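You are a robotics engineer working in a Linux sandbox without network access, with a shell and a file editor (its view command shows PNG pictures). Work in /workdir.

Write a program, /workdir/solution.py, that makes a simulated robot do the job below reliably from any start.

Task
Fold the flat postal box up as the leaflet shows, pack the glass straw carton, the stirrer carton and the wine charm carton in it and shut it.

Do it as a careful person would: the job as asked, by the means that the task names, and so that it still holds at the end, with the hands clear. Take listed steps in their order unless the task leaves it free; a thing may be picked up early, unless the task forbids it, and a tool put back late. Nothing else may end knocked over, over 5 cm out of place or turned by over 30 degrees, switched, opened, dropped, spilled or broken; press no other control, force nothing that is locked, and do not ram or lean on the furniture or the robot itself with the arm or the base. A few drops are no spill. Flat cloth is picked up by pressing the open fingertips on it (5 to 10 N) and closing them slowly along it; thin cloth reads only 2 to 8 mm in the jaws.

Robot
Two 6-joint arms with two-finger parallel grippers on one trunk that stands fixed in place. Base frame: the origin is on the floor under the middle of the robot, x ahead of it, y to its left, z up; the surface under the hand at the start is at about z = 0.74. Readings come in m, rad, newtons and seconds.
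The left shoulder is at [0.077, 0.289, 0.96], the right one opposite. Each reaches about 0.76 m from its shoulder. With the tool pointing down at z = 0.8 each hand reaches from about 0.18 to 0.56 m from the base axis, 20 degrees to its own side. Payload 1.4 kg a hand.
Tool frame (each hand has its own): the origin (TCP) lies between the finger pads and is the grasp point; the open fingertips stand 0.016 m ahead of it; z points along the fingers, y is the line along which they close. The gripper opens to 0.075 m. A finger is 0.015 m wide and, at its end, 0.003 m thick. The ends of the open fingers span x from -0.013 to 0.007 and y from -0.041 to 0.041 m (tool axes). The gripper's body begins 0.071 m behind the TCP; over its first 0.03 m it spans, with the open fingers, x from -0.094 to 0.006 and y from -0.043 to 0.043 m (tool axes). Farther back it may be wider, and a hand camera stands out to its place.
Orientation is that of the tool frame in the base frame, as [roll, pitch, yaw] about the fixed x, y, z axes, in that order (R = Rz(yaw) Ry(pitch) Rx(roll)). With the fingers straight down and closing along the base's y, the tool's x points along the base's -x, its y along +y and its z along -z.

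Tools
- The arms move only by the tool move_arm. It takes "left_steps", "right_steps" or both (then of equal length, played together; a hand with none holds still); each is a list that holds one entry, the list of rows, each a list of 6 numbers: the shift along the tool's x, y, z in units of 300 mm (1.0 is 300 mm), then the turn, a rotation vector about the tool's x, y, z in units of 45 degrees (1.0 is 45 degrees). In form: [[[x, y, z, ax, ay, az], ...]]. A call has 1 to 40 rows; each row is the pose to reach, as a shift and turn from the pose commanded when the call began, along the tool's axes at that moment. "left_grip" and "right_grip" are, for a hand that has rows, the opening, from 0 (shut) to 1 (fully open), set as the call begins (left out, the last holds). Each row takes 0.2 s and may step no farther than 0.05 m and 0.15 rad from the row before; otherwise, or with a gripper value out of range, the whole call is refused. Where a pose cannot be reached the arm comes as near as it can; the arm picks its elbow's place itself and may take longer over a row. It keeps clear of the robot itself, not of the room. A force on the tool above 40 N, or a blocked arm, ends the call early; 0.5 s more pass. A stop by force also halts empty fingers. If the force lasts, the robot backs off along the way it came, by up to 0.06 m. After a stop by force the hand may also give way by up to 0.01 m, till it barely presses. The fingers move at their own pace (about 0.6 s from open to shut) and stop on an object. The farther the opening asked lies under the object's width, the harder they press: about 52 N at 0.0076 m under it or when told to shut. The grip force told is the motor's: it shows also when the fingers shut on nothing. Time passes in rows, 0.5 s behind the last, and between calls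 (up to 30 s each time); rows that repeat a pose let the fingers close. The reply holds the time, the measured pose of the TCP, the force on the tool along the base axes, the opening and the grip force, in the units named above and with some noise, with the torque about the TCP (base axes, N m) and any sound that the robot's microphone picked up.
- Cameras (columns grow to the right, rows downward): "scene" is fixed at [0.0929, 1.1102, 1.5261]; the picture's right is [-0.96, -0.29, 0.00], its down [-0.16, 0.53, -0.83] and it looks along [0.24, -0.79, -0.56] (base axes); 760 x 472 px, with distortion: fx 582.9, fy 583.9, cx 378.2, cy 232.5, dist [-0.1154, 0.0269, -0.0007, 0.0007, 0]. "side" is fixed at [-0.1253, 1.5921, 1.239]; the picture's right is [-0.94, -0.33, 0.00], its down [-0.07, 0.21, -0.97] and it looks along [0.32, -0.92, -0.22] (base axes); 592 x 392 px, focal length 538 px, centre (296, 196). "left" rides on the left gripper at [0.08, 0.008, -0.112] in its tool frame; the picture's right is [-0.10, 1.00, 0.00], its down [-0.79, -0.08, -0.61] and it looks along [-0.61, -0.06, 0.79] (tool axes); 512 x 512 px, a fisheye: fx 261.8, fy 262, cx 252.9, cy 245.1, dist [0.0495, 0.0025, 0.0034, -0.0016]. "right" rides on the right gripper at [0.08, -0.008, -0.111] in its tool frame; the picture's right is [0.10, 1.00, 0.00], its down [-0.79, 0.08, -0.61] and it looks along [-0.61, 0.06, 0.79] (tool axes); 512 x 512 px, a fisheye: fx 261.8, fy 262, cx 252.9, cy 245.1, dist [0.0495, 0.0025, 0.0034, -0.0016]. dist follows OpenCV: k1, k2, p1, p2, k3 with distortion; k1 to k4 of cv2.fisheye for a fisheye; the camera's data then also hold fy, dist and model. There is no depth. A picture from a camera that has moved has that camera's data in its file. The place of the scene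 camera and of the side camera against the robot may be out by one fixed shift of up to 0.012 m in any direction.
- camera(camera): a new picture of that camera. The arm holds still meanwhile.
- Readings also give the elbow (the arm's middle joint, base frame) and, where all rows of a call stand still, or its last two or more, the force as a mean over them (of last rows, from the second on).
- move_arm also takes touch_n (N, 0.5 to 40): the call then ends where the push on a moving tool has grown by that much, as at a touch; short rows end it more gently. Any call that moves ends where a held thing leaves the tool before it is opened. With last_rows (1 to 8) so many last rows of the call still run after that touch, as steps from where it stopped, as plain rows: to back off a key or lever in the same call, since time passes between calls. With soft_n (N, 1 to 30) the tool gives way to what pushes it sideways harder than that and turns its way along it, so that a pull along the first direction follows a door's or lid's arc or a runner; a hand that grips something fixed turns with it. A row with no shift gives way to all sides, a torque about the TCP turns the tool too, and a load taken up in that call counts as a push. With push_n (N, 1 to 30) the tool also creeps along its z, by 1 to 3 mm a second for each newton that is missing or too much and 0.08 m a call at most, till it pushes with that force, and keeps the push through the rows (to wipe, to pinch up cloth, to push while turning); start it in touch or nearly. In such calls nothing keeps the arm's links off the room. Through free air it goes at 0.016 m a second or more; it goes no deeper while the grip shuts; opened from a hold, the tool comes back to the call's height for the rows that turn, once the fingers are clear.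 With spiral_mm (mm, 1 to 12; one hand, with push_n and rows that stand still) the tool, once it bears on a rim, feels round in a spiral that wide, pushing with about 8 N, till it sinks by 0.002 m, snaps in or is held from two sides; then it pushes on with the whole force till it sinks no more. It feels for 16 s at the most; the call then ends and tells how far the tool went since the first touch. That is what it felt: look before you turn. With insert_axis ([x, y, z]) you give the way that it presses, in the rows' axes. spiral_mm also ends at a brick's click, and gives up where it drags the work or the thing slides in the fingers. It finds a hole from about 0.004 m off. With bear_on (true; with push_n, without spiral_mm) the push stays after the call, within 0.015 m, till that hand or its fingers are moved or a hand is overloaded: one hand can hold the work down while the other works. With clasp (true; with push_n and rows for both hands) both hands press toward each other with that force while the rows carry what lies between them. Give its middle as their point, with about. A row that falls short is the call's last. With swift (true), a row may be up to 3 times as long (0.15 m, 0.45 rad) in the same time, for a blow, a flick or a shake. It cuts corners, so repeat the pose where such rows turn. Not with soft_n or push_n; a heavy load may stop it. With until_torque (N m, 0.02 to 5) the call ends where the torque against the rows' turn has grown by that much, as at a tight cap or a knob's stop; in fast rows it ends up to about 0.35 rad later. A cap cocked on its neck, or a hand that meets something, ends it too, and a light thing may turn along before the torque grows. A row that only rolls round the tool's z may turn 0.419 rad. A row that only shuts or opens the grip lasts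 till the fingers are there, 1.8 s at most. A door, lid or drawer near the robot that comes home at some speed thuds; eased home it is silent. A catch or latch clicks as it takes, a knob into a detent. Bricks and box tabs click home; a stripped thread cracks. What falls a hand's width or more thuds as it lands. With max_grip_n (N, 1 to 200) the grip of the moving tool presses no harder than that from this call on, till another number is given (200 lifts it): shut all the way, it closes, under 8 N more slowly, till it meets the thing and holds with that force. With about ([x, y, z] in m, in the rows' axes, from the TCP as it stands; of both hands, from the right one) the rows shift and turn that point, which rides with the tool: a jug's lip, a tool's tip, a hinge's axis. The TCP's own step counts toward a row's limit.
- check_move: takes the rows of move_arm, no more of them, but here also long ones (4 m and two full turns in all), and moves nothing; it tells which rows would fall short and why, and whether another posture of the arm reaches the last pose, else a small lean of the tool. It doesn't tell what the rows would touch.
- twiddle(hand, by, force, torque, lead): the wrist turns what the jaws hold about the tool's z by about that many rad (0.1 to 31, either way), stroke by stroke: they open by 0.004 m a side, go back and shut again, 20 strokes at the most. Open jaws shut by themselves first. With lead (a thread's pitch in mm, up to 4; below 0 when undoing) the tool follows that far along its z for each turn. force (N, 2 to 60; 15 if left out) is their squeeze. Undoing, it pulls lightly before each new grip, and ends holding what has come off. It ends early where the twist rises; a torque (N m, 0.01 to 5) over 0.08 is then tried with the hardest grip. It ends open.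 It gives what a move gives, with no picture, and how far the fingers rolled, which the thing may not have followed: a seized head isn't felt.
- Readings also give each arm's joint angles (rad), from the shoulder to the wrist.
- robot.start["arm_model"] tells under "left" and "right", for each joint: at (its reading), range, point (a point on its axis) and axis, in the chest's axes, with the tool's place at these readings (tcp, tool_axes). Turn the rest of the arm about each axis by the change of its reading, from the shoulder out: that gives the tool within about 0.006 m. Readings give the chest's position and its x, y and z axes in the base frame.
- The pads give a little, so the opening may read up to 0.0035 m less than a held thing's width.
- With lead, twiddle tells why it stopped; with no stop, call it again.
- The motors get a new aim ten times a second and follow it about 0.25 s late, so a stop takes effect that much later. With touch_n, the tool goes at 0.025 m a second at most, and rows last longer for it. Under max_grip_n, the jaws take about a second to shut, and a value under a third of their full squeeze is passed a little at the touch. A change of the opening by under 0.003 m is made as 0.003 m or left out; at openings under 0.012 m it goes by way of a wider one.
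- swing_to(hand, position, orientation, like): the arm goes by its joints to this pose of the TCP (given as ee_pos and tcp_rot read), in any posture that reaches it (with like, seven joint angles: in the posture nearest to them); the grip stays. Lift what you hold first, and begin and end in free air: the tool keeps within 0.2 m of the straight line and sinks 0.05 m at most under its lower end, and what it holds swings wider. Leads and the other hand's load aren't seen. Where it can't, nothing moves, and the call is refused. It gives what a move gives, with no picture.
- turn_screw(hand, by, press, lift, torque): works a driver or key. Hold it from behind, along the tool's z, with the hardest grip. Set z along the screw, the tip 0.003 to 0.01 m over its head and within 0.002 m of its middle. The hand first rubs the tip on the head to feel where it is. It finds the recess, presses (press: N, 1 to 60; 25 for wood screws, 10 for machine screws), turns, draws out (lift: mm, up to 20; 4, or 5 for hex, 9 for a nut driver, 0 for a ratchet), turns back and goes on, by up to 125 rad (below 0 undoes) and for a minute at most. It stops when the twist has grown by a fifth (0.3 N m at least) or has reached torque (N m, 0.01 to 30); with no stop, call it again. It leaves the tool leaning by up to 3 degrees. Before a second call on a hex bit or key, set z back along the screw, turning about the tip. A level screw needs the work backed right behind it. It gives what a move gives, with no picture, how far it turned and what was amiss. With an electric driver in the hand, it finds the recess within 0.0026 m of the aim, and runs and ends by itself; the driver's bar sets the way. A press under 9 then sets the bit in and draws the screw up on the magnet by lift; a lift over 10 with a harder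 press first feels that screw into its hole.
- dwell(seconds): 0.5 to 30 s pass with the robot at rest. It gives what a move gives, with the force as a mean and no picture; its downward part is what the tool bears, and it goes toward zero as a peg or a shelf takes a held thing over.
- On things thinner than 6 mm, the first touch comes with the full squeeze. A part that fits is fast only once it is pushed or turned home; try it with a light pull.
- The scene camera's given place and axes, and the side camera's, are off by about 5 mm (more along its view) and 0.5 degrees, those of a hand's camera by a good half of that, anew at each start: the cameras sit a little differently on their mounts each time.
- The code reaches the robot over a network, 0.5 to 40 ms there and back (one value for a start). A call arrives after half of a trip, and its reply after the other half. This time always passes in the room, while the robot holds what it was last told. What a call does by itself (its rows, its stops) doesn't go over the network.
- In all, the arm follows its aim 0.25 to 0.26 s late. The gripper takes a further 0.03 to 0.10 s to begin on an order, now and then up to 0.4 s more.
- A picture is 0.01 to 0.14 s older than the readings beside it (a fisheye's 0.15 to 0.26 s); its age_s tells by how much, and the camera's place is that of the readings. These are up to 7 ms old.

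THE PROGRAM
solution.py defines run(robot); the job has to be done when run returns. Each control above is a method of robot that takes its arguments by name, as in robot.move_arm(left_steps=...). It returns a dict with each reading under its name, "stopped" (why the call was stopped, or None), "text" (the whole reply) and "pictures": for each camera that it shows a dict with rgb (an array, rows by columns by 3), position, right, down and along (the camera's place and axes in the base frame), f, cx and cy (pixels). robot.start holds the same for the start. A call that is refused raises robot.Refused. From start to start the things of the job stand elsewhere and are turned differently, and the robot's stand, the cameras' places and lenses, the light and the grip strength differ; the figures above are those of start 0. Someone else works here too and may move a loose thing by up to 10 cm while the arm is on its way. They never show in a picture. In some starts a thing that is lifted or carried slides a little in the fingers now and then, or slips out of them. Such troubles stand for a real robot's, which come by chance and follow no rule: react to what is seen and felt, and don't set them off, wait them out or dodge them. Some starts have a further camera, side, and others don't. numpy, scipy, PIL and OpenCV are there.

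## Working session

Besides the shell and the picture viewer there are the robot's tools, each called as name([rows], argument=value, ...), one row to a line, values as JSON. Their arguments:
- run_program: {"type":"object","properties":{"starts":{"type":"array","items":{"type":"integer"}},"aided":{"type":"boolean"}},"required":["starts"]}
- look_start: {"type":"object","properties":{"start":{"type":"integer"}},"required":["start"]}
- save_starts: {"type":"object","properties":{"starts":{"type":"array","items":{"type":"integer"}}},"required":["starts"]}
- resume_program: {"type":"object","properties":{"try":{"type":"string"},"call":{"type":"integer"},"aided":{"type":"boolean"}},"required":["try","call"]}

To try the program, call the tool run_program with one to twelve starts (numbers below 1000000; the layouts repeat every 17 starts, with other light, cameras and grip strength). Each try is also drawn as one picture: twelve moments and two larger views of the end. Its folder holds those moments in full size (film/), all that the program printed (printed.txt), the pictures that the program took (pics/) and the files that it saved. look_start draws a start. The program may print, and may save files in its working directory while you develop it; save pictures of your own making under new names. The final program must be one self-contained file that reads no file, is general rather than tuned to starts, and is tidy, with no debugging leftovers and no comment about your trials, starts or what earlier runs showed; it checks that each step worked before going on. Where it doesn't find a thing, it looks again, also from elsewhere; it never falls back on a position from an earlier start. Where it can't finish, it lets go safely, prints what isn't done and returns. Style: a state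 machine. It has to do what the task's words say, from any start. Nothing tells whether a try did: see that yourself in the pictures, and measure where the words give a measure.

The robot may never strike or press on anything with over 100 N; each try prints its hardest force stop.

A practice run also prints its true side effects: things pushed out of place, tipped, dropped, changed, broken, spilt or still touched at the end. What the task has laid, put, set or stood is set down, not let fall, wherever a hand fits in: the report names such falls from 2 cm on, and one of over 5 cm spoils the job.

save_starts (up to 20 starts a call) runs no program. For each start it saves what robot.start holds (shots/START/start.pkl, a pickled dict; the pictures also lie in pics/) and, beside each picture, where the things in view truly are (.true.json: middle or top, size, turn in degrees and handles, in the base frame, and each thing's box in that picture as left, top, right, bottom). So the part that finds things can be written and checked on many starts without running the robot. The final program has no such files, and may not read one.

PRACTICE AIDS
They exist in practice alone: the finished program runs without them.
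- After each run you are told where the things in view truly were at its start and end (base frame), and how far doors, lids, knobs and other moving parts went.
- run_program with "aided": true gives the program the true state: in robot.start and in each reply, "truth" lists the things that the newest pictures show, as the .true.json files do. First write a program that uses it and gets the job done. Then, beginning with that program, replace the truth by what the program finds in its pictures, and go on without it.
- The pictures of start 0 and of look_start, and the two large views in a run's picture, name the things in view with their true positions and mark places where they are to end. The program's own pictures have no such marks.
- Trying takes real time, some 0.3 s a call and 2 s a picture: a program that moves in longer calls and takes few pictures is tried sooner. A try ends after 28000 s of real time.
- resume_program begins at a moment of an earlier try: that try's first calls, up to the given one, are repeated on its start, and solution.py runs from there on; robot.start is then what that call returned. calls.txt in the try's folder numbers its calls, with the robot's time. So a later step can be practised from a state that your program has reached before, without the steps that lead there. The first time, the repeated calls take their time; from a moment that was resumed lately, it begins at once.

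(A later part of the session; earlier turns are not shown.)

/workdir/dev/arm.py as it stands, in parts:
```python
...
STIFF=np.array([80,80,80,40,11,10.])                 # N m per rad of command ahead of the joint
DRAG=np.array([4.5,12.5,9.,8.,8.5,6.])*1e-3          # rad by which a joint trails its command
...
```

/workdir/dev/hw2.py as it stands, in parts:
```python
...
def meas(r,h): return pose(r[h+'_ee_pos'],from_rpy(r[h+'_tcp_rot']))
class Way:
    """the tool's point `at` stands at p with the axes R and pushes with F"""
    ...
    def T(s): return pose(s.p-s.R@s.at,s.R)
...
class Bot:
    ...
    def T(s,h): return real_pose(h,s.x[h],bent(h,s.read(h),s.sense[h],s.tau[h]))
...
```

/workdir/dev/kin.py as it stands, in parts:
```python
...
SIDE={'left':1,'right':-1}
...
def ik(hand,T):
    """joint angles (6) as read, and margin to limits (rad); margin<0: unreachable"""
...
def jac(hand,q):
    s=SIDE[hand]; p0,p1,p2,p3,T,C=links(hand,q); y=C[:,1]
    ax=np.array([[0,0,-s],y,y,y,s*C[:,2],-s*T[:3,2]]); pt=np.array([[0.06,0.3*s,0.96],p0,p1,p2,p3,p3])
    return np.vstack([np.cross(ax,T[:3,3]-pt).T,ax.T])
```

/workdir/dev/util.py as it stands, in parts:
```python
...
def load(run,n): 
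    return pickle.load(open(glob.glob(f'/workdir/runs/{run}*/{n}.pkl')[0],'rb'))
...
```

```bash
cd /workdir/dev; python3 - <<'E'
from off import *
R=pickle.load(open(glob.glob('/workdir/runs/047_*/rec.pkl')[0],'rb'))
h='right'
for k in R:
    if 338<=k['call']<=359 or 370<=k['call']<=388 and k['call']%2:
        r=k['r']; q=ik(h,meas(r,h))[0]; qc=ik(h,k['cmd'][h])[0]; t=-jac(h,q).T@np.r_[r[h+'_contact_force'],r[h+'_torque']]
        f=lambda v:' '.join(f'{x:5.2f}' for x in v[:5])
        print(k['call'],'plan',f(k['tau'][h]),'| K dq',f(STIFF*(qc-q)),'| read',f(t),'| s',np.round(k['sense'][h][1:4],1))
E
```

```text
338 plan  0.00  0.00  0.00  0.00  0.00 | K dq -0.04 -1.64  1.02  0.19  0.11 | read -0.08  0.30  1.23  0.93  0.05 | s [-1.  1.  1.]
339 plan  0.00  0.00  0.00  0.00  0.00 | K dq -0.04 -1.61  0.98  0.20  0.11 | read  0.06 -0.04  0.90  0.95  0.01 | s [-1.  1.  1.]
340 plan  0.00  0.00  0.00  0.00  0.00 | K dq  0.17  1.53 -1.21 -0.27 -0.07 | read  0.35  0.41  0.91  0.62 -0.13 | s [ 1. -1. -1.]
341 plan  0.00  0.00  0.00  0.00  0.00 | K dq  0.19  1.43 -1.12 -0.26 -0.07 | read -0.12 -0.40 -1.23 -1.02 -0.02 | s [ 1. -1. -1.]
342 plan  0.67  0.31 -1.84 -2.18 -0.22 | K dq  0.93  0.55 -1.27 -3.38 -0.25 | read  0.59 -1.50 -3.66 -2.98 -0.21 | s [ 0.9 -1.  -0.2]
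343 plan  0.64 -0.64 -2.30 -2.09 -0.29 | K dq  1.10 -2.68 -0.20 -3.10 -0.34 | read  1.80  0.01  1.82  1.77 -0.68 | s [-1.  1. -1.]
344 plan  0.64 -1.01 -2.47 -2.06 -0.32 | K dq  1.13 -2.80 -0.63 -3.03 -0.37 | read  1.22 -1.31 -0.81 -0.11 -0.54 | s [-1.   0.9 -0.9]
345 plan  0.64 -1.39 -2.65 -2.02 -0.35 | K dq  1.13 -3.20 -0.74 -3.02 -0.41 | read  1.15 -1.08 -0.22  0.35 -0.50 | s [-1.   0.9 -0.9]
346 plan  0.64 -1.76 -2.82 -1.99 -0.38 | K dq  1.04 -3.09 -1.30 -2.87 -0.45 | read  1.97 -0.42  1.96  2.20 -0.66 | s [-1.   0.8 -0.8]
347 plan  0.00  0.00  0.00  0.00  0.00 | K dq -0.49 -1.84  1.01 -0.54 -0.06 | read -0.19  0.48  2.04  1.72  0.06 | s [-1.  1. -1.]
348 plan  1.25 -0.68 -4.04 -3.97 -0.51 | K dq  1.75 -0.64 -3.56 -5.71 -0.59 | read  1.28 -2.09 -3.25 -2.20 -0.59 | s [ 0.4 -1.  -1. ]
349 plan  1.24 -3.47 -5.40 -3.73 -0.74 | K dq  1.89 -4.81 -1.84 -5.86 -0.80 | read  1.94 -2.50 -1.13  0.22 -1.04 | s [-1.  1. -1.]
350 plan  1.23 -3.54 -5.44 -3.73 -0.74 | K dq  1.77 -2.20 -2.21 -6.02 -0.82 | read  1.89 -0.66 -0.55 -0.29 -0.80 | s [ 1.  1. -1.]
351 plan  1.26 -3.94 -5.71 -3.77 -0.78 | K dq  1.81 -3.83 -1.99 -6.22 -0.84 | read  1.56 -1.37  0.66  1.29 -0.92 | s [-0.1  1.  -1. ]
352 plan  1.31 -4.36 -6.05 -3.88 -0.84 | K dq  1.68 -4.04 -2.14 -5.77 -0.87 | read  2.26 -1.86 -0.64  0.36 -1.14 | s [-1.  1.  1.]
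353 plan  1.31 -4.44 -6.11 -3.88 -0.84 | K dq  1.45 -1.62 -1.98 -6.73 -0.87 | read  1.90  0.35  0.53  0.20 -0.75 | s [ 1.  1. -1.]
354 plan  1.30 -4.50 -6.15 -3.88 -0.84 | K dq  1.33 -1.36 -1.51 -7.15 -0.87 | read  1.70 -0.24 -0.51 -0.49 -0.79 | s [ 1.  1. -1.]
355 plan  1.32 -3.94 -5.96 -3.97 -0.80 | K dq  1.01 -2.87 -1.95 -6.60 -0.82 | read  1.41 -0.72  0.19  0.48 -0.75 | s [-1.  1. -1.]
356 plan  1.32 -3.17 -5.60 -4.04 -0.75 | K dq  0.84 -2.95 -1.89 -5.42 -0.76 | read  1.22 -2.46 -3.44 -2.15 -0.63 | s [-1.  1.  1.]
357 plan  1.32 -3.11 -5.55 -4.04 -0.75 | K dq  1.10 -2.76 -3.53 -5.25 -0.75 | read  1.30 -1.43 -1.09 -0.42 -0.71 | s [-1. -1.  1.]
358 plan  1.31 -2.16 -5.03 -4.07 -0.67 | K dq  1.20 -2.49 -3.19 -4.83 -0.64 | read  1.51 -1.65 -1.19 -0.38 -0.79 | s [-1. -1.  1.]
359 plan  1.20 -1.12 -4.15 -3.81 -0.55 | K dq  1.42 -1.87 -2.53 -4.10 -0.52 | read  0.89 -2.33 -3.06 -1.89 -0.54 | s [-1. -1.  1.]
371 plan  0.40 -2.45 -2.99 -1.48 -0.29 | K dq  0.89 -2.91 -2.96 -3.52 -0.21 | read  0.77 -2.56 -2.84 -1.31 -0.39 | s [-1. -1.  1.]
373 plan  0.39 -2.40 -2.91 -1.45 -0.27 | K dq  1.22 -1.14 -3.64 -4.14 -0.17 | read  0.25 -1.97 -3.85 -2.00 -0.10 | s [ 0.5 -1.   1. ]
375 plan  0.44 -2.00 -2.80 -1.44 -0.22 | K dq  0.74 -0.16 -2.24 -3.39 -0.12 | read -0.34 -1.19 -3.90 -2.25  0.26 | s [ 1. -1.  1.]
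377 plan  0.44 -1.99 -2.82 -1.43 -0.23 | K dq -0.38 -2.20 -0.12 -2.81 -0.26 | read -0.06  0.42  1.67  0.86 -0.14 | s [-1.  1. -1.]
379 plan  0.47 -1.45 -2.57 -1.36 -0.19 | K dq  0.47  0.33 -2.32 -1.67 -0.07 | read  0.26 -1.14 -2.59 -1.37 -0.05 | s [ 0.5 -1.   1. ]
381 plan  0.50 -0.85 -2.16 -1.21 -0.13 | K dq  0.49  1.15 -2.02 -1.89  0.03 | read  0.04 -0.83 -2.88 -1.60  0.16 | s [ 1. -1.  1.]
383 plan  0.47 -0.11 -1.57 -0.96 -0.06 | K dq  0.64  0.64 -1.68 -2.05  0.07 | read  0.01 -1.32 -4.08 -2.24  0.13 | s [ 1. -1.  1.]
385 plan  0.41  0.71 -0.84 -0.66  0.01 | K dq  1.16  0.97 -2.33 -3.32  0.14 | read  0.19  0.11 -3.00 -1.93  0.18 | s [ 1. -1.  1.]
387 plan  0.26  1.89  0.37 -0.05  0.11 | K dq  1.20  4.37 -2.55 -5.77  0.17 | read  0.86  2.45 -3.34 -2.72  0.14 | s [ 1. -1. -1.]
```

```bash
cd /workdir/dev; cat > t9.py <<'E'
from off import *
rows=[]
for run in (32,34,36,37,44,45,46,47):
    R=pickle.load(open(glob.glob(f'/workdir/runs/{run:03d}_*/rec.pkl')[0],'rb')); last={}
    for k in R:
        r=k['r']
        for h in SIDE:
            w=Way(**k['way'][h]); T=meas(r,h); q=ik(h,T)[0]; dq=ik(h,k['cmd'][h])[0]-q
            if np.linalg.norm(w.F)<5 or np.abs(w.M).sum()>0 or (run in(44,45) and h=='left') or np.abs(dq-last.get(h,0)).max()<0.004: continue
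            last[h]=dq; J=jac(h,q); Jp=J[:3]+np.cross(J[3:].T,T[:3,:3]@w.at).T
            if np.abs(dq).max()>0.04: rows.append((dq,Jp,k['sense'][h],h,w.F,r[h+'_contact_force']))
print(len(rows))
from scipy.optimize import least_squares
def res(p,out=False):
    K=np.r_[80,p[0],p[1],p[2],p[3],p[4]]; o=[];Fs=[]
    for dq,Jp,s,h,F,rd in rows:
        A=Jp.T/K[:,None]/DRAG[:,None]; f=np.linalg.lstsq(A,dq/DRAG,rcond=None)[0]; o.append(A@f-dq/DRAG); Fs.append(f)
    return (np.array(o),np.array(Fs)) if out else np.concatenate(o)
for p0 in ([80,80,40,11,10],[80,80,10,10,10],[80,80,20,10,10]):
    o,Fs=res(p0,True); rd=-np.array([r[5] for r in rows]); print(p0,np.sqrt((o**2).mean(0)).round(2),'read vs model rms',(Fs-rd).std(0),'slope',(Fs*rd).sum(0)/(Fs*Fs).sum(0))
s=least_squares(res,[80,80,20,10,10],loss='soft_l1'); print(s.x); o,Fs=res(s.x,True); print(np.sqrt((o**2).mean(0)).round(2),'slope',(Fs*rd).sum(0)/(Fs*Fs).sum(0))
E
python3 t9.py
```

```text
406
[80, 80, 40, 11, 10] [0.85 0.85 1.55 3.06 0.91 2.54] read vs model rms [3.9571 5.2539 4.0452] slope [0.3166 0.7094 0.8663]
[80, 80, 10, 10, 10] [0.84 0.75 0.95 0.32 0.57 1.1 ] read vs model rms [2.9627 3.5246 1.6063] slope [0.9465 1.009  0.9935]
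[80, 80, 20, 10, 10] [0.84 0.75 1.06 0.81 0.58 1.34] read vs model rms [3.194  4.0322 2.5131] slope [0.6056 0.8759 0.9679]
[72.2296 78.0598 12.2754 10.6673  9.7146]
[0.8  0.65 0.93 0.32 0.51 0.87] slope [0.9433 0.956  1.0513]
```

```bash
cd /workdir/dev; ls -la; wc -l *.py; cat mk.sh; cat lg.sh
```

```text
total 464
drwxr-xr-x 2 agent agent   4096 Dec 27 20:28 .
drwxr-xr-x 8 agent agent   4096 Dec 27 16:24 ..
-rw-r--r-- 1 agent agent   1382 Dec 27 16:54 arm.py
-rw-r--r-- 1 agent agent 284700 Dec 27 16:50 cal1.pkl
-rw-r--r-- 1 agent agent   1301 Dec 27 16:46 cal1.py
-rw-r--r-- 1 agent agent   1095 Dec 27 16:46 cal2.py
-rw-r--r-- 1 agent agent   2531 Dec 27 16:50 cal3.py
-rw-r--r-- 1 agent agent   2999 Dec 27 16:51 cal4.py
-rw-r--r-- 1 agent agent    746 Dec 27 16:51 cal5.py
-rw-r--r-- 1 agent agent   2270 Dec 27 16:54 cal6.py
-rw-r--r-- 1 agent agent   1140 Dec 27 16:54 calfix.py
-rw-r--r-- 1 agent agent   1767 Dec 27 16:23 cam.py
-rw-r--r-- 1 agent agent    332 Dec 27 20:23 e1.py
-rw-r--r-- 1 agent agent   5283 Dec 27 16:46 fit.py
-rw-r--r-- 1 agent agent   3805 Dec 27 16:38 hw.py
-rw-r--r-- 1 agent agent   8252 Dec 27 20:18 hw2.py
-rw-r--r-- 1 agent agent   3224 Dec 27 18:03 kin.py
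-rwxr-xr-x 1 agent agent     64 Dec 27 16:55 lg.sh
-rwxr-xr-x 1 agent agent    117 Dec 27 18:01 mk.sh
-rw-r--r-- 1 agent agent   1921 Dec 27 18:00 model.py
-rw-r--r-- 1 agent agent   1844 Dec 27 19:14 off.py
-rw-r--r-- 1 agent agent  11172 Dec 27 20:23 ops.py
-rw-r--r-- 1 agent agent    938 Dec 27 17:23 ortho.py
-rw-r--r-- 1 agent agent  20054 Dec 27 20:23 plan.py
-rw-r--r-- 1 agent agent    802 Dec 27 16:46 plot.py
-rw-r--r-- 1 agent agent   1001 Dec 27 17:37 show.py
-rw-r--r-- 1 agent agent   1964 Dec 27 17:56 space.py
-rw-r--r-- 1 agent agent    427 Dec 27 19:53 t1.py
-rw-r--r-- 1 agent agent    210 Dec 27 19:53 t2.py
-rw-r--r-- 1 agent agent    348 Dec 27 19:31 t3.py
-rw-r--r-- 1 agent agent    842 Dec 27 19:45 t4.py
-rw-r--r-- 1 agent agent   1220 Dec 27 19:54 t5.py
-rw-r--r-- 1 agent agent    521 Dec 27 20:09 t6.py
-rw-r--r-- 1 agent agent   1019 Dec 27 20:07 t7.py
-rw-r--r-- 1 agent agent    269 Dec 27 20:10 t8.py
-rw-r--r-- 1 agent agent   1375 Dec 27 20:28 t9.py
-rw-r--r-- 1 agent agent   1755 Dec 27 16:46 util.py
-rw-r--r-- 1 agent agent   1360 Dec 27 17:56 view.py
   24 arm.py
   21 cal1.py
   17 cal2.py
   42 cal3.py
   47 cal4.py
   15 cal5.py
   39 cal6.py
    1 calfix.py
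   34 cam.py
   10 e1.py
   81 fit.py
   74 hw.py
  118 hw2.py
   67 kin.py
   33 model.py
   36 off.py
  158 ops.py
   16 ortho.py
  290 plan.py
   10 plot.py
   14 show.py
   32 space.py
   12 t1.py
    3 t2.py
    7 t3.py
    8 t4.py
   19 t5.py
   10 t6.py
   12 t7.py
    4 t8.py
   21 t9.py
   29 util.py
   19 view.py
 1323 total
#!/bin/sh
cd /workdir/dev; cat kin.py arm.py calfix.py model.py space.py hw2.py plan.py ops.py "$@" > ../solution.py
#!/bin/sh
cat $(ls -d /workdir/runs/* | sort | tail -1)/log.txt
```

```bash
cd /workdir/dev; cat kin.py arm.py calfix.py model.py space.py
```

```text
import numpy as np
import cv2
from itertools import product
from functools import partial, lru_cache
from scipy.spatial.transform import Rotation as Rot

def rotvec(v):
    v = np.asarray(v, float); a = np.linalg.norm(v)
    if a < 1e-12: return np.eye(3)
    k = v / a; K = np.array([[0,-k[2],k[1]],[k[2],0,-k[0]],[-k[1],k[0],0]])
    return np.eye(3) + np.sin(a)*K + (1-np.cos(a))*K@K
def logrot(R): return Rot.from_matrix(R).as_rotvec()
def rx(d): return rotvec([np.radians(d),0,0])
def ry(d): return rotvec([0,np.radians(d),0])
def rz(d): return rotvec([0,0,np.radians(d)])
def pose(p, R=None):
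    T = np.eye(4); T[:3,3] = p
    if R is not None: T[:3,:3] = R
    return T
def inv(T):
    return pose(-T[:3,:3].T@T[:3,3], T[:3,:3].T)
def app(T,P): return np.asarray(P,float)@T[:3,:3].T+T[:3,3]
def unit(v):
    v = np.asarray(v, float); return v/np.linalg.norm(v)
def frame(z, x):
    z = unit(z); x = np.asarray(x,float); x = unit(x - z*(x@z))
    return np.column_stack([x, np.cross(z,x), z])
def rpy(R): return Rot.from_matrix(R).as_euler('xyz')
def from_rpy(a): return Rot.from_euler('xyz', a).as_matrix()
DOWN=frame([0,0,-1],[-1,0,0])
SIDE={'left':1,'right':-1}
LIM=np.array([[-2.58,3.01],[-1.535,2.059],[0.035,3.054],[-1.535,1.535],[0.035,3.106],[-2.059,2.059]])
R0=np.array([[0,0,1.],[0,1,0],[-1,0,0]])
def ik(hand,T):
    """joint angles (6) as read, and margin to limits (rad); margin<0: unreachable"""
    s=SIDE[hand]; R=T[:3,:3]
    W=T[:3,3]-R@np.array([0.044,0,0.1663])-np.array([0.06,0.3*s,0.96])
    a1=np.arctan2(W[1],W[0]); c,n=np.cos(a1),np.sin(a1)
    M=np.array([[c,n,0],[-n,c,0],[0,0,1]])@R@R0.T
    phi=np.arctan2(-M[2,0],M[0,0]); a5=np.arcsin(np.clip(M[1,0],-1,1)); a6=np.arctan2(-M[1,2],M[1,1])
    if phi<-np.pi/2: phi+=2*np.pi
    r=np.hypot(W[0],W[1])-0.02-0.074*np.cos(phi); z=W[2]+0.074*np.sin(phi)
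    L1,L2,g=0.264,np.hypot(0.245,0.06),np.arctan2(0.06,0.245)
    d=np.hypot(r,z); ce=(d*d-L1*L1-L2*L2)/(2*L1*L2)
    e=np.arccos(np.clip(ce,-1,1))
    q2=np.arctan2(r,z)-np.arctan2(L2*np.sin(e),L1+L2*np.cos(e)); q3=e+g
    q4=phi-q2-q3+np.pi/2
    q=np.array([-s*a1,q2,q3,q4,np.pi/2+s*a5,-s*a6])
    m=min((q-LIM[:,0]).min(),(LIM[:,1]-q).min(),(L1+L2-0.009-d)*10)
    return q,m
def links(hand,q):
    """shoulder, elbow, wrist pitch, wrist centre, tool pose"""
    s=SIDE[hand]; A=rotvec([0,0,-s*q[0]]); p0=np.array([0.06,0.3*s,0.96])+A@[0.02,0,0]
    p1=p0+A@rotvec([0,q[1],0])@[0,0,0.264]
    B=A@rotvec([0,q[1]+q[2]-np.pi/2,0]); p2=p1+B@[0.245,0,0.06]
    C=B@rotvec([0,q[3],0]); p3=p2+C@[0.074,0,0]
    R=C@rotvec([0,0,s*(q[4]-np.pi/2)])@rotvec([-s*q[5],0,0])@R0
    return p0,p1,p2,p3,pose(p3+R@[0.044,0,0.1663],R),C
CAM_R=np.array([[0,1,0],[-0.7915,0,-0.6112],[-0.6112,0,0.7915]])
def look_pose(cam_pos, target, down):
    al=unit(np.array(target,float)-cam_pos); rt=unit(np.cross(down,al)); dn=np.cross(al,rt)
    R=np.column_stack([rt,dn,al])@CAM_R; u,_,vt=np.linalg.svd(R); R=u@vt
    return pose(np.array(cam_pos)-R@np.array([0.08,0,-0.112]),R)
def jac(hand,q):
    s=SIDE[hand]; p0,p1,p2,p3,T,C=links(hand,q); y=C[:,1]
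    ax=np.array([[0,0,-s],y,y,y,s*C[:,2],-s*T[:3,2]]); pt=np.array([[0.06,0.3*s,0.96],p0,p1,p2,p3,p3])
    return np.vstack([np.cross(ax,T[:3,3]-pt).T,ax.T])
# ---- how the real arm differs from its readings
STIFF=np.array([80,80,80,40,11,10.])                 # N m per rad of command ahead of the joint
DRAG=np.array([4.5,12.5,9.,8.,8.5,6.])*1e-3          # rad by which a joint trails its command
FLEX=np.array([1.5,0.7,0.7,4.3,2.8,3.])*1e-3         # rad per N m that the readings do not show
PLAY=np.array([3.3,0.6,0.,0.2,1.1,0.4])*1e-3         # rad of backlash
ARM_MEAN=np.r_[np.zeros(6),0,0,-0.002,-0.002,-0.015,0,np.zeros(6)]
ARM_SIGMA=np.r_[0.008,0.014,0.01,0.033,0.026,0.03,0.009,0.003,0.003,0.004,0.005,0.002,0.003,0.002,0.003,[0.005]*3]
def small(d): return pose(d[:3],rotvec(d[3:]))
def weight_torque(h,q):
    p0,p1,p2,p3,T,C=links(h,q); y=C[:,1]; s=SIDE[h]
    m=np.array([1.3,0.9,0.45,0.35,0.65]); c=np.array([(p0+p1)/2,(p1+p2)/2,(p2+p3)/2,p3+T[:3,2]*0.02,app(T,[-0.038,0,-0.09])])
    out=[0.]
    for j,(a,p) in enumerate(zip((y,y,y,s*C[:,2],-s*T[:3,2]),(p0,p1,p2,p3,p3))):
        d=m[j:]@(c[j:]-p)*9.81; out.append(a[1]*d[0]-a[0]*d[1])
    return np.array(out)
def bent(h,q,sense,tau=0.):
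    return q+FLEX*(weight_torque(h,q)-tau)-PLAY*sense
def real_pose(h,x,q):
    o=np.array([0.06,0.3*SIDE[h],0.96]); R=rotvec(x[9:12])
    return pose(o+x[6:9]-R@o,R)@links(h,q+x[:6])[4]
def joints_for(h,x,T):
    o=np.array([0.06,0.3*SIDE[h],0.96]); R=rotvec(x[9:12])
    q,_=ik(h,inv(pose(o+x[6:9]-R@o,R))@T)
    return q-x[:6]
CAL={('0', 'left'): [0.01101, -0.00343, 0.01005, 0.03533, 0.03961, 0.00054, 0.01082, -0.00193, -0.00337, -0.00438, -0.01065, -0.00069, -0.00168, 0.00058, -0.00105, -0.00304, -0.00136, -0.00017], ('0', 'right'): [-0.01057, 0.00881, -0.00483, -0.03237, -0.04239, -0.02994, -0.00915, -0.00345, -0.00152, -0.00521, -0.01918, -0.00067, 0.0006, 0.00081, 0.00101, 0.00097, -0.00608, -0.00105], ('13', 'left'): [-0.00083, 0.01163, -0.00915, -0.03639, -0.01154, -0.01669, -0.01085, 0.00104, -0.00274, 0.00035, -0.01877, 6e-05, 0.00027, 0.00229, -0.00286, -0.00668, -0.00269, -0.00017], ('13', 'right'): [0.00148, -0.00182, 0.00357, 0.01122, 0.00917, -0.05987, 0.00481, 0.00264, -0.00265, -0.00227, -0.01144, 9e-05, -0.00072, -0.00011, -0.00517, 0.00119, -0.00553, -0.00163], ('9', 'left'): [0.00036, -0.0042, 0.00294, -0.03911, -0.00358, -0.00966, -0.01005, 0.00021, -0.00385, 0.00169, -0.01565, -2e-05, -0.00674, 0.002, 0.00673, -0.00419, -0.00239, -0.00024], ('9', 'right'): [-0.00391, 0.00404, 0.00225, 0.02803, -0.00527, -0.02077, 0.00705, 0.00045, -0.00145, -0.00579, -0.01621, -0.00025, 0.00188, 0.0001, 0.00088, -0.00854, -0.00192, -0.0006]}
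# ---- the blank: u toward the lid, v to the left, w up; hinge lines at mid thickness
CARD=0.003
def _mirror(pts): return [(u,-v) for u,v in pts][::-1]
def _sym(half): return half+_mirror(half)
_ear=[(0.0732,0.1035),(0.132,0.1035),(0.132,0.1425),(0.112,0.1535),(0.0732,0.1535)]
_fear=[(-u,v) for u,v in _ear][::-1]
_side=[(-0.0732,0.1015),(0.0732,0.1015),(0.0732,0.1548),(-0.0732,0.1548)]
_wing=[(0.134,0.097),(0.266,0.097),(0.249,0.142),(0.187,0.142),(0.171,0.135),(0.156,0.125),(0.143,0.112)]
# name: parent, hinge point, hinge axis, outline
PANELS={
 'floor':(None,None,None,_sym([(0.0766,0.1015),(-0.0766,0.1015)])),
 'L':('floor',(0,0.1015),(1,0),_side),'R':('floor',(0,-0.1015),(-1,0),_mirror(_side)),
 'lf':('L',(-0.0732,0),(0,1),_fear),'rf':('R',(-0.0732,0),(0,1),_mirror(_fear)),
 'lb':('L',(0.0732,0),(0,-1),_ear),'rb':('R',(0.0732,0),(0,-1),_mirror(_ear)),
 'F':('floor',(-0.0766,0),(0,1),_sym([(-0.0766,0.1025),(-0.1296,0.1025)])),
 'T':('F',(-0.1296,0),(0,1),_sym([(-0.1296,0.0985),(-0.1363,0.0985)])),
 'I':('T',(-0.1363,0),(0,1),_sym([(-0.1363,0.0985),(-0.188,0.0975),(-0.188,0.074),(-0.191,0.072),(-0.191,0.042),(-0.188,0.040)])),
 'B':('floor',(0.0766,0),(0,-1),_sym([(0.1297,0.1015),(0.0766,0.1015)])),
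 'D':('B',(0.1297,0),(0,-1),_sym([(0.273,0.097),(0.1297,0.097)])),
 'lw':('D',(0,0.097),(1,0),_wing),'rw':('D',(0,-0.097),(-1,0),_mirror(_wing)),
 'P':('D',(0.273,0),(0,-1),_sym([(0.318,0.078),(0.273,0.090)])),
}
def panel_poses(ang):
    """box-frame pose of each panel's flat coordinates for hinge angles in degrees"""
    return _poses(tuple(ang.get(n,0.) for n in PANELS))
@lru_cache(2000)
def _poses(values):
    out={}; ang=dict(zip(PANELS,values))
    for n,(parent,pt,ax,_) in PANELS.items():
        if parent is None: out[n]=np.eye(4); continue
        R=rotvec(np.array([*ax,0.])*np.radians(ang.get(n,0.))); p=np.array([*pt,CARD/2])
        out[n]=out[parent]@pose(p-R@p,R)
    return out
# ---- room for the arms: each arm is a set of balls, everything else a set of blocks
def _hand_balls():
    out=[]
    for z,t,x0,n in ((0.013,0.003,-0.005,2),(0.0,0.005,-0.016,2),(-0.018,0.009,-0.031,3),(-0.038,0.016,-0.048,4),(-0.056,0.024,-0.05,3)):
        out+=[(x,s*t/2,z,t/2,s) for x in np.linspace(x0+t/2,0.007-t/2,n) for s in (1,-1)]
    out+=[(x,y,-0.085,0.019,0) for x in (-0.078,-0.044,-0.01) for y in (-0.028,0,0.028)]
    out+=[(-0.044,0,-0.12,0.033,0),(-0.044,0,-0.16,0.036,0),(0.01,0,-0.122,0.012,0),(0.04,0,-0.122,0.012,0),(0.085,0,-0.118,0.024,0)]
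    return np.array(out)
HAND=_hand_balls()
FINGERS=int((HAND[:,4]!=0).sum())
RADII=np.r_[HAND[:,3],0.035,0.036,0.04,[0.036]*5,[0.045]*4]
def balls(h,q,opening):
    p0,p1,p2,p3,T,C=links(h,q); P=HAND[:,:3].copy(); P[:,1]+=HAND[:,4]*opening/2
    k=np.linspace(0.15,0.95,5)[:,None]; up=p1+0.03*unit(p1-(p0+p2)/2)
    return np.vstack([app(T,P),p3+C[:,2]*0.05,(p2+p3)/2+C[:,2]*0.03,p2,p2+(up-p2)*k,p1+(p0-p1)*np.linspace(0,0.6,4)[:,None]])
def block(T,lo,hi):
    lo,hi=np.array(lo,float),np.array(hi,float)
    return inv(T@pose((lo+hi)/2)),(hi-lo)/2
def panel_blocks(B,ang,skip=()):
    return [block(B@T,[*np.min(PANELS[n][3],0),0],[*np.max(PANELS[n][3],0),CARD]) for n,T in panel_poses(ang).items() if n not in skip]
def gaps(P,blocks):
    """how far each ball is from the nearest block"""
    if not blocks: return np.ones(len(P))
    I=np.array([b[0] for b in blocks]); half=np.array([b[1] for b in blocks])
    d=np.abs(P@I[:,:3,:3].transpose(0,2,1)+I[:,None,:3,3])-half[:,None]
    return (np.linalg.norm(np.maximum(d,0),axis=2)+np.minimum(d.max(2),0)).min(0)-RADII[:len(P)]
def apart(P,Q):
    return (np.linalg.norm(P[:,None]-Q,axis=2)-RADII[:,None]-RADII).min()
SLAB=[block(np.eye(4),[-0.2,-0.5,0.83],[0.15,0.5,0.895])]
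def lean(azimuth,tilt,roll=0):
    """fingers down, then pointing by `tilt` toward `azimuth`; `roll` turns the jaws"""
    return rz(azimuth)@ry(-tilt)@rz(roll)@DOWN
```

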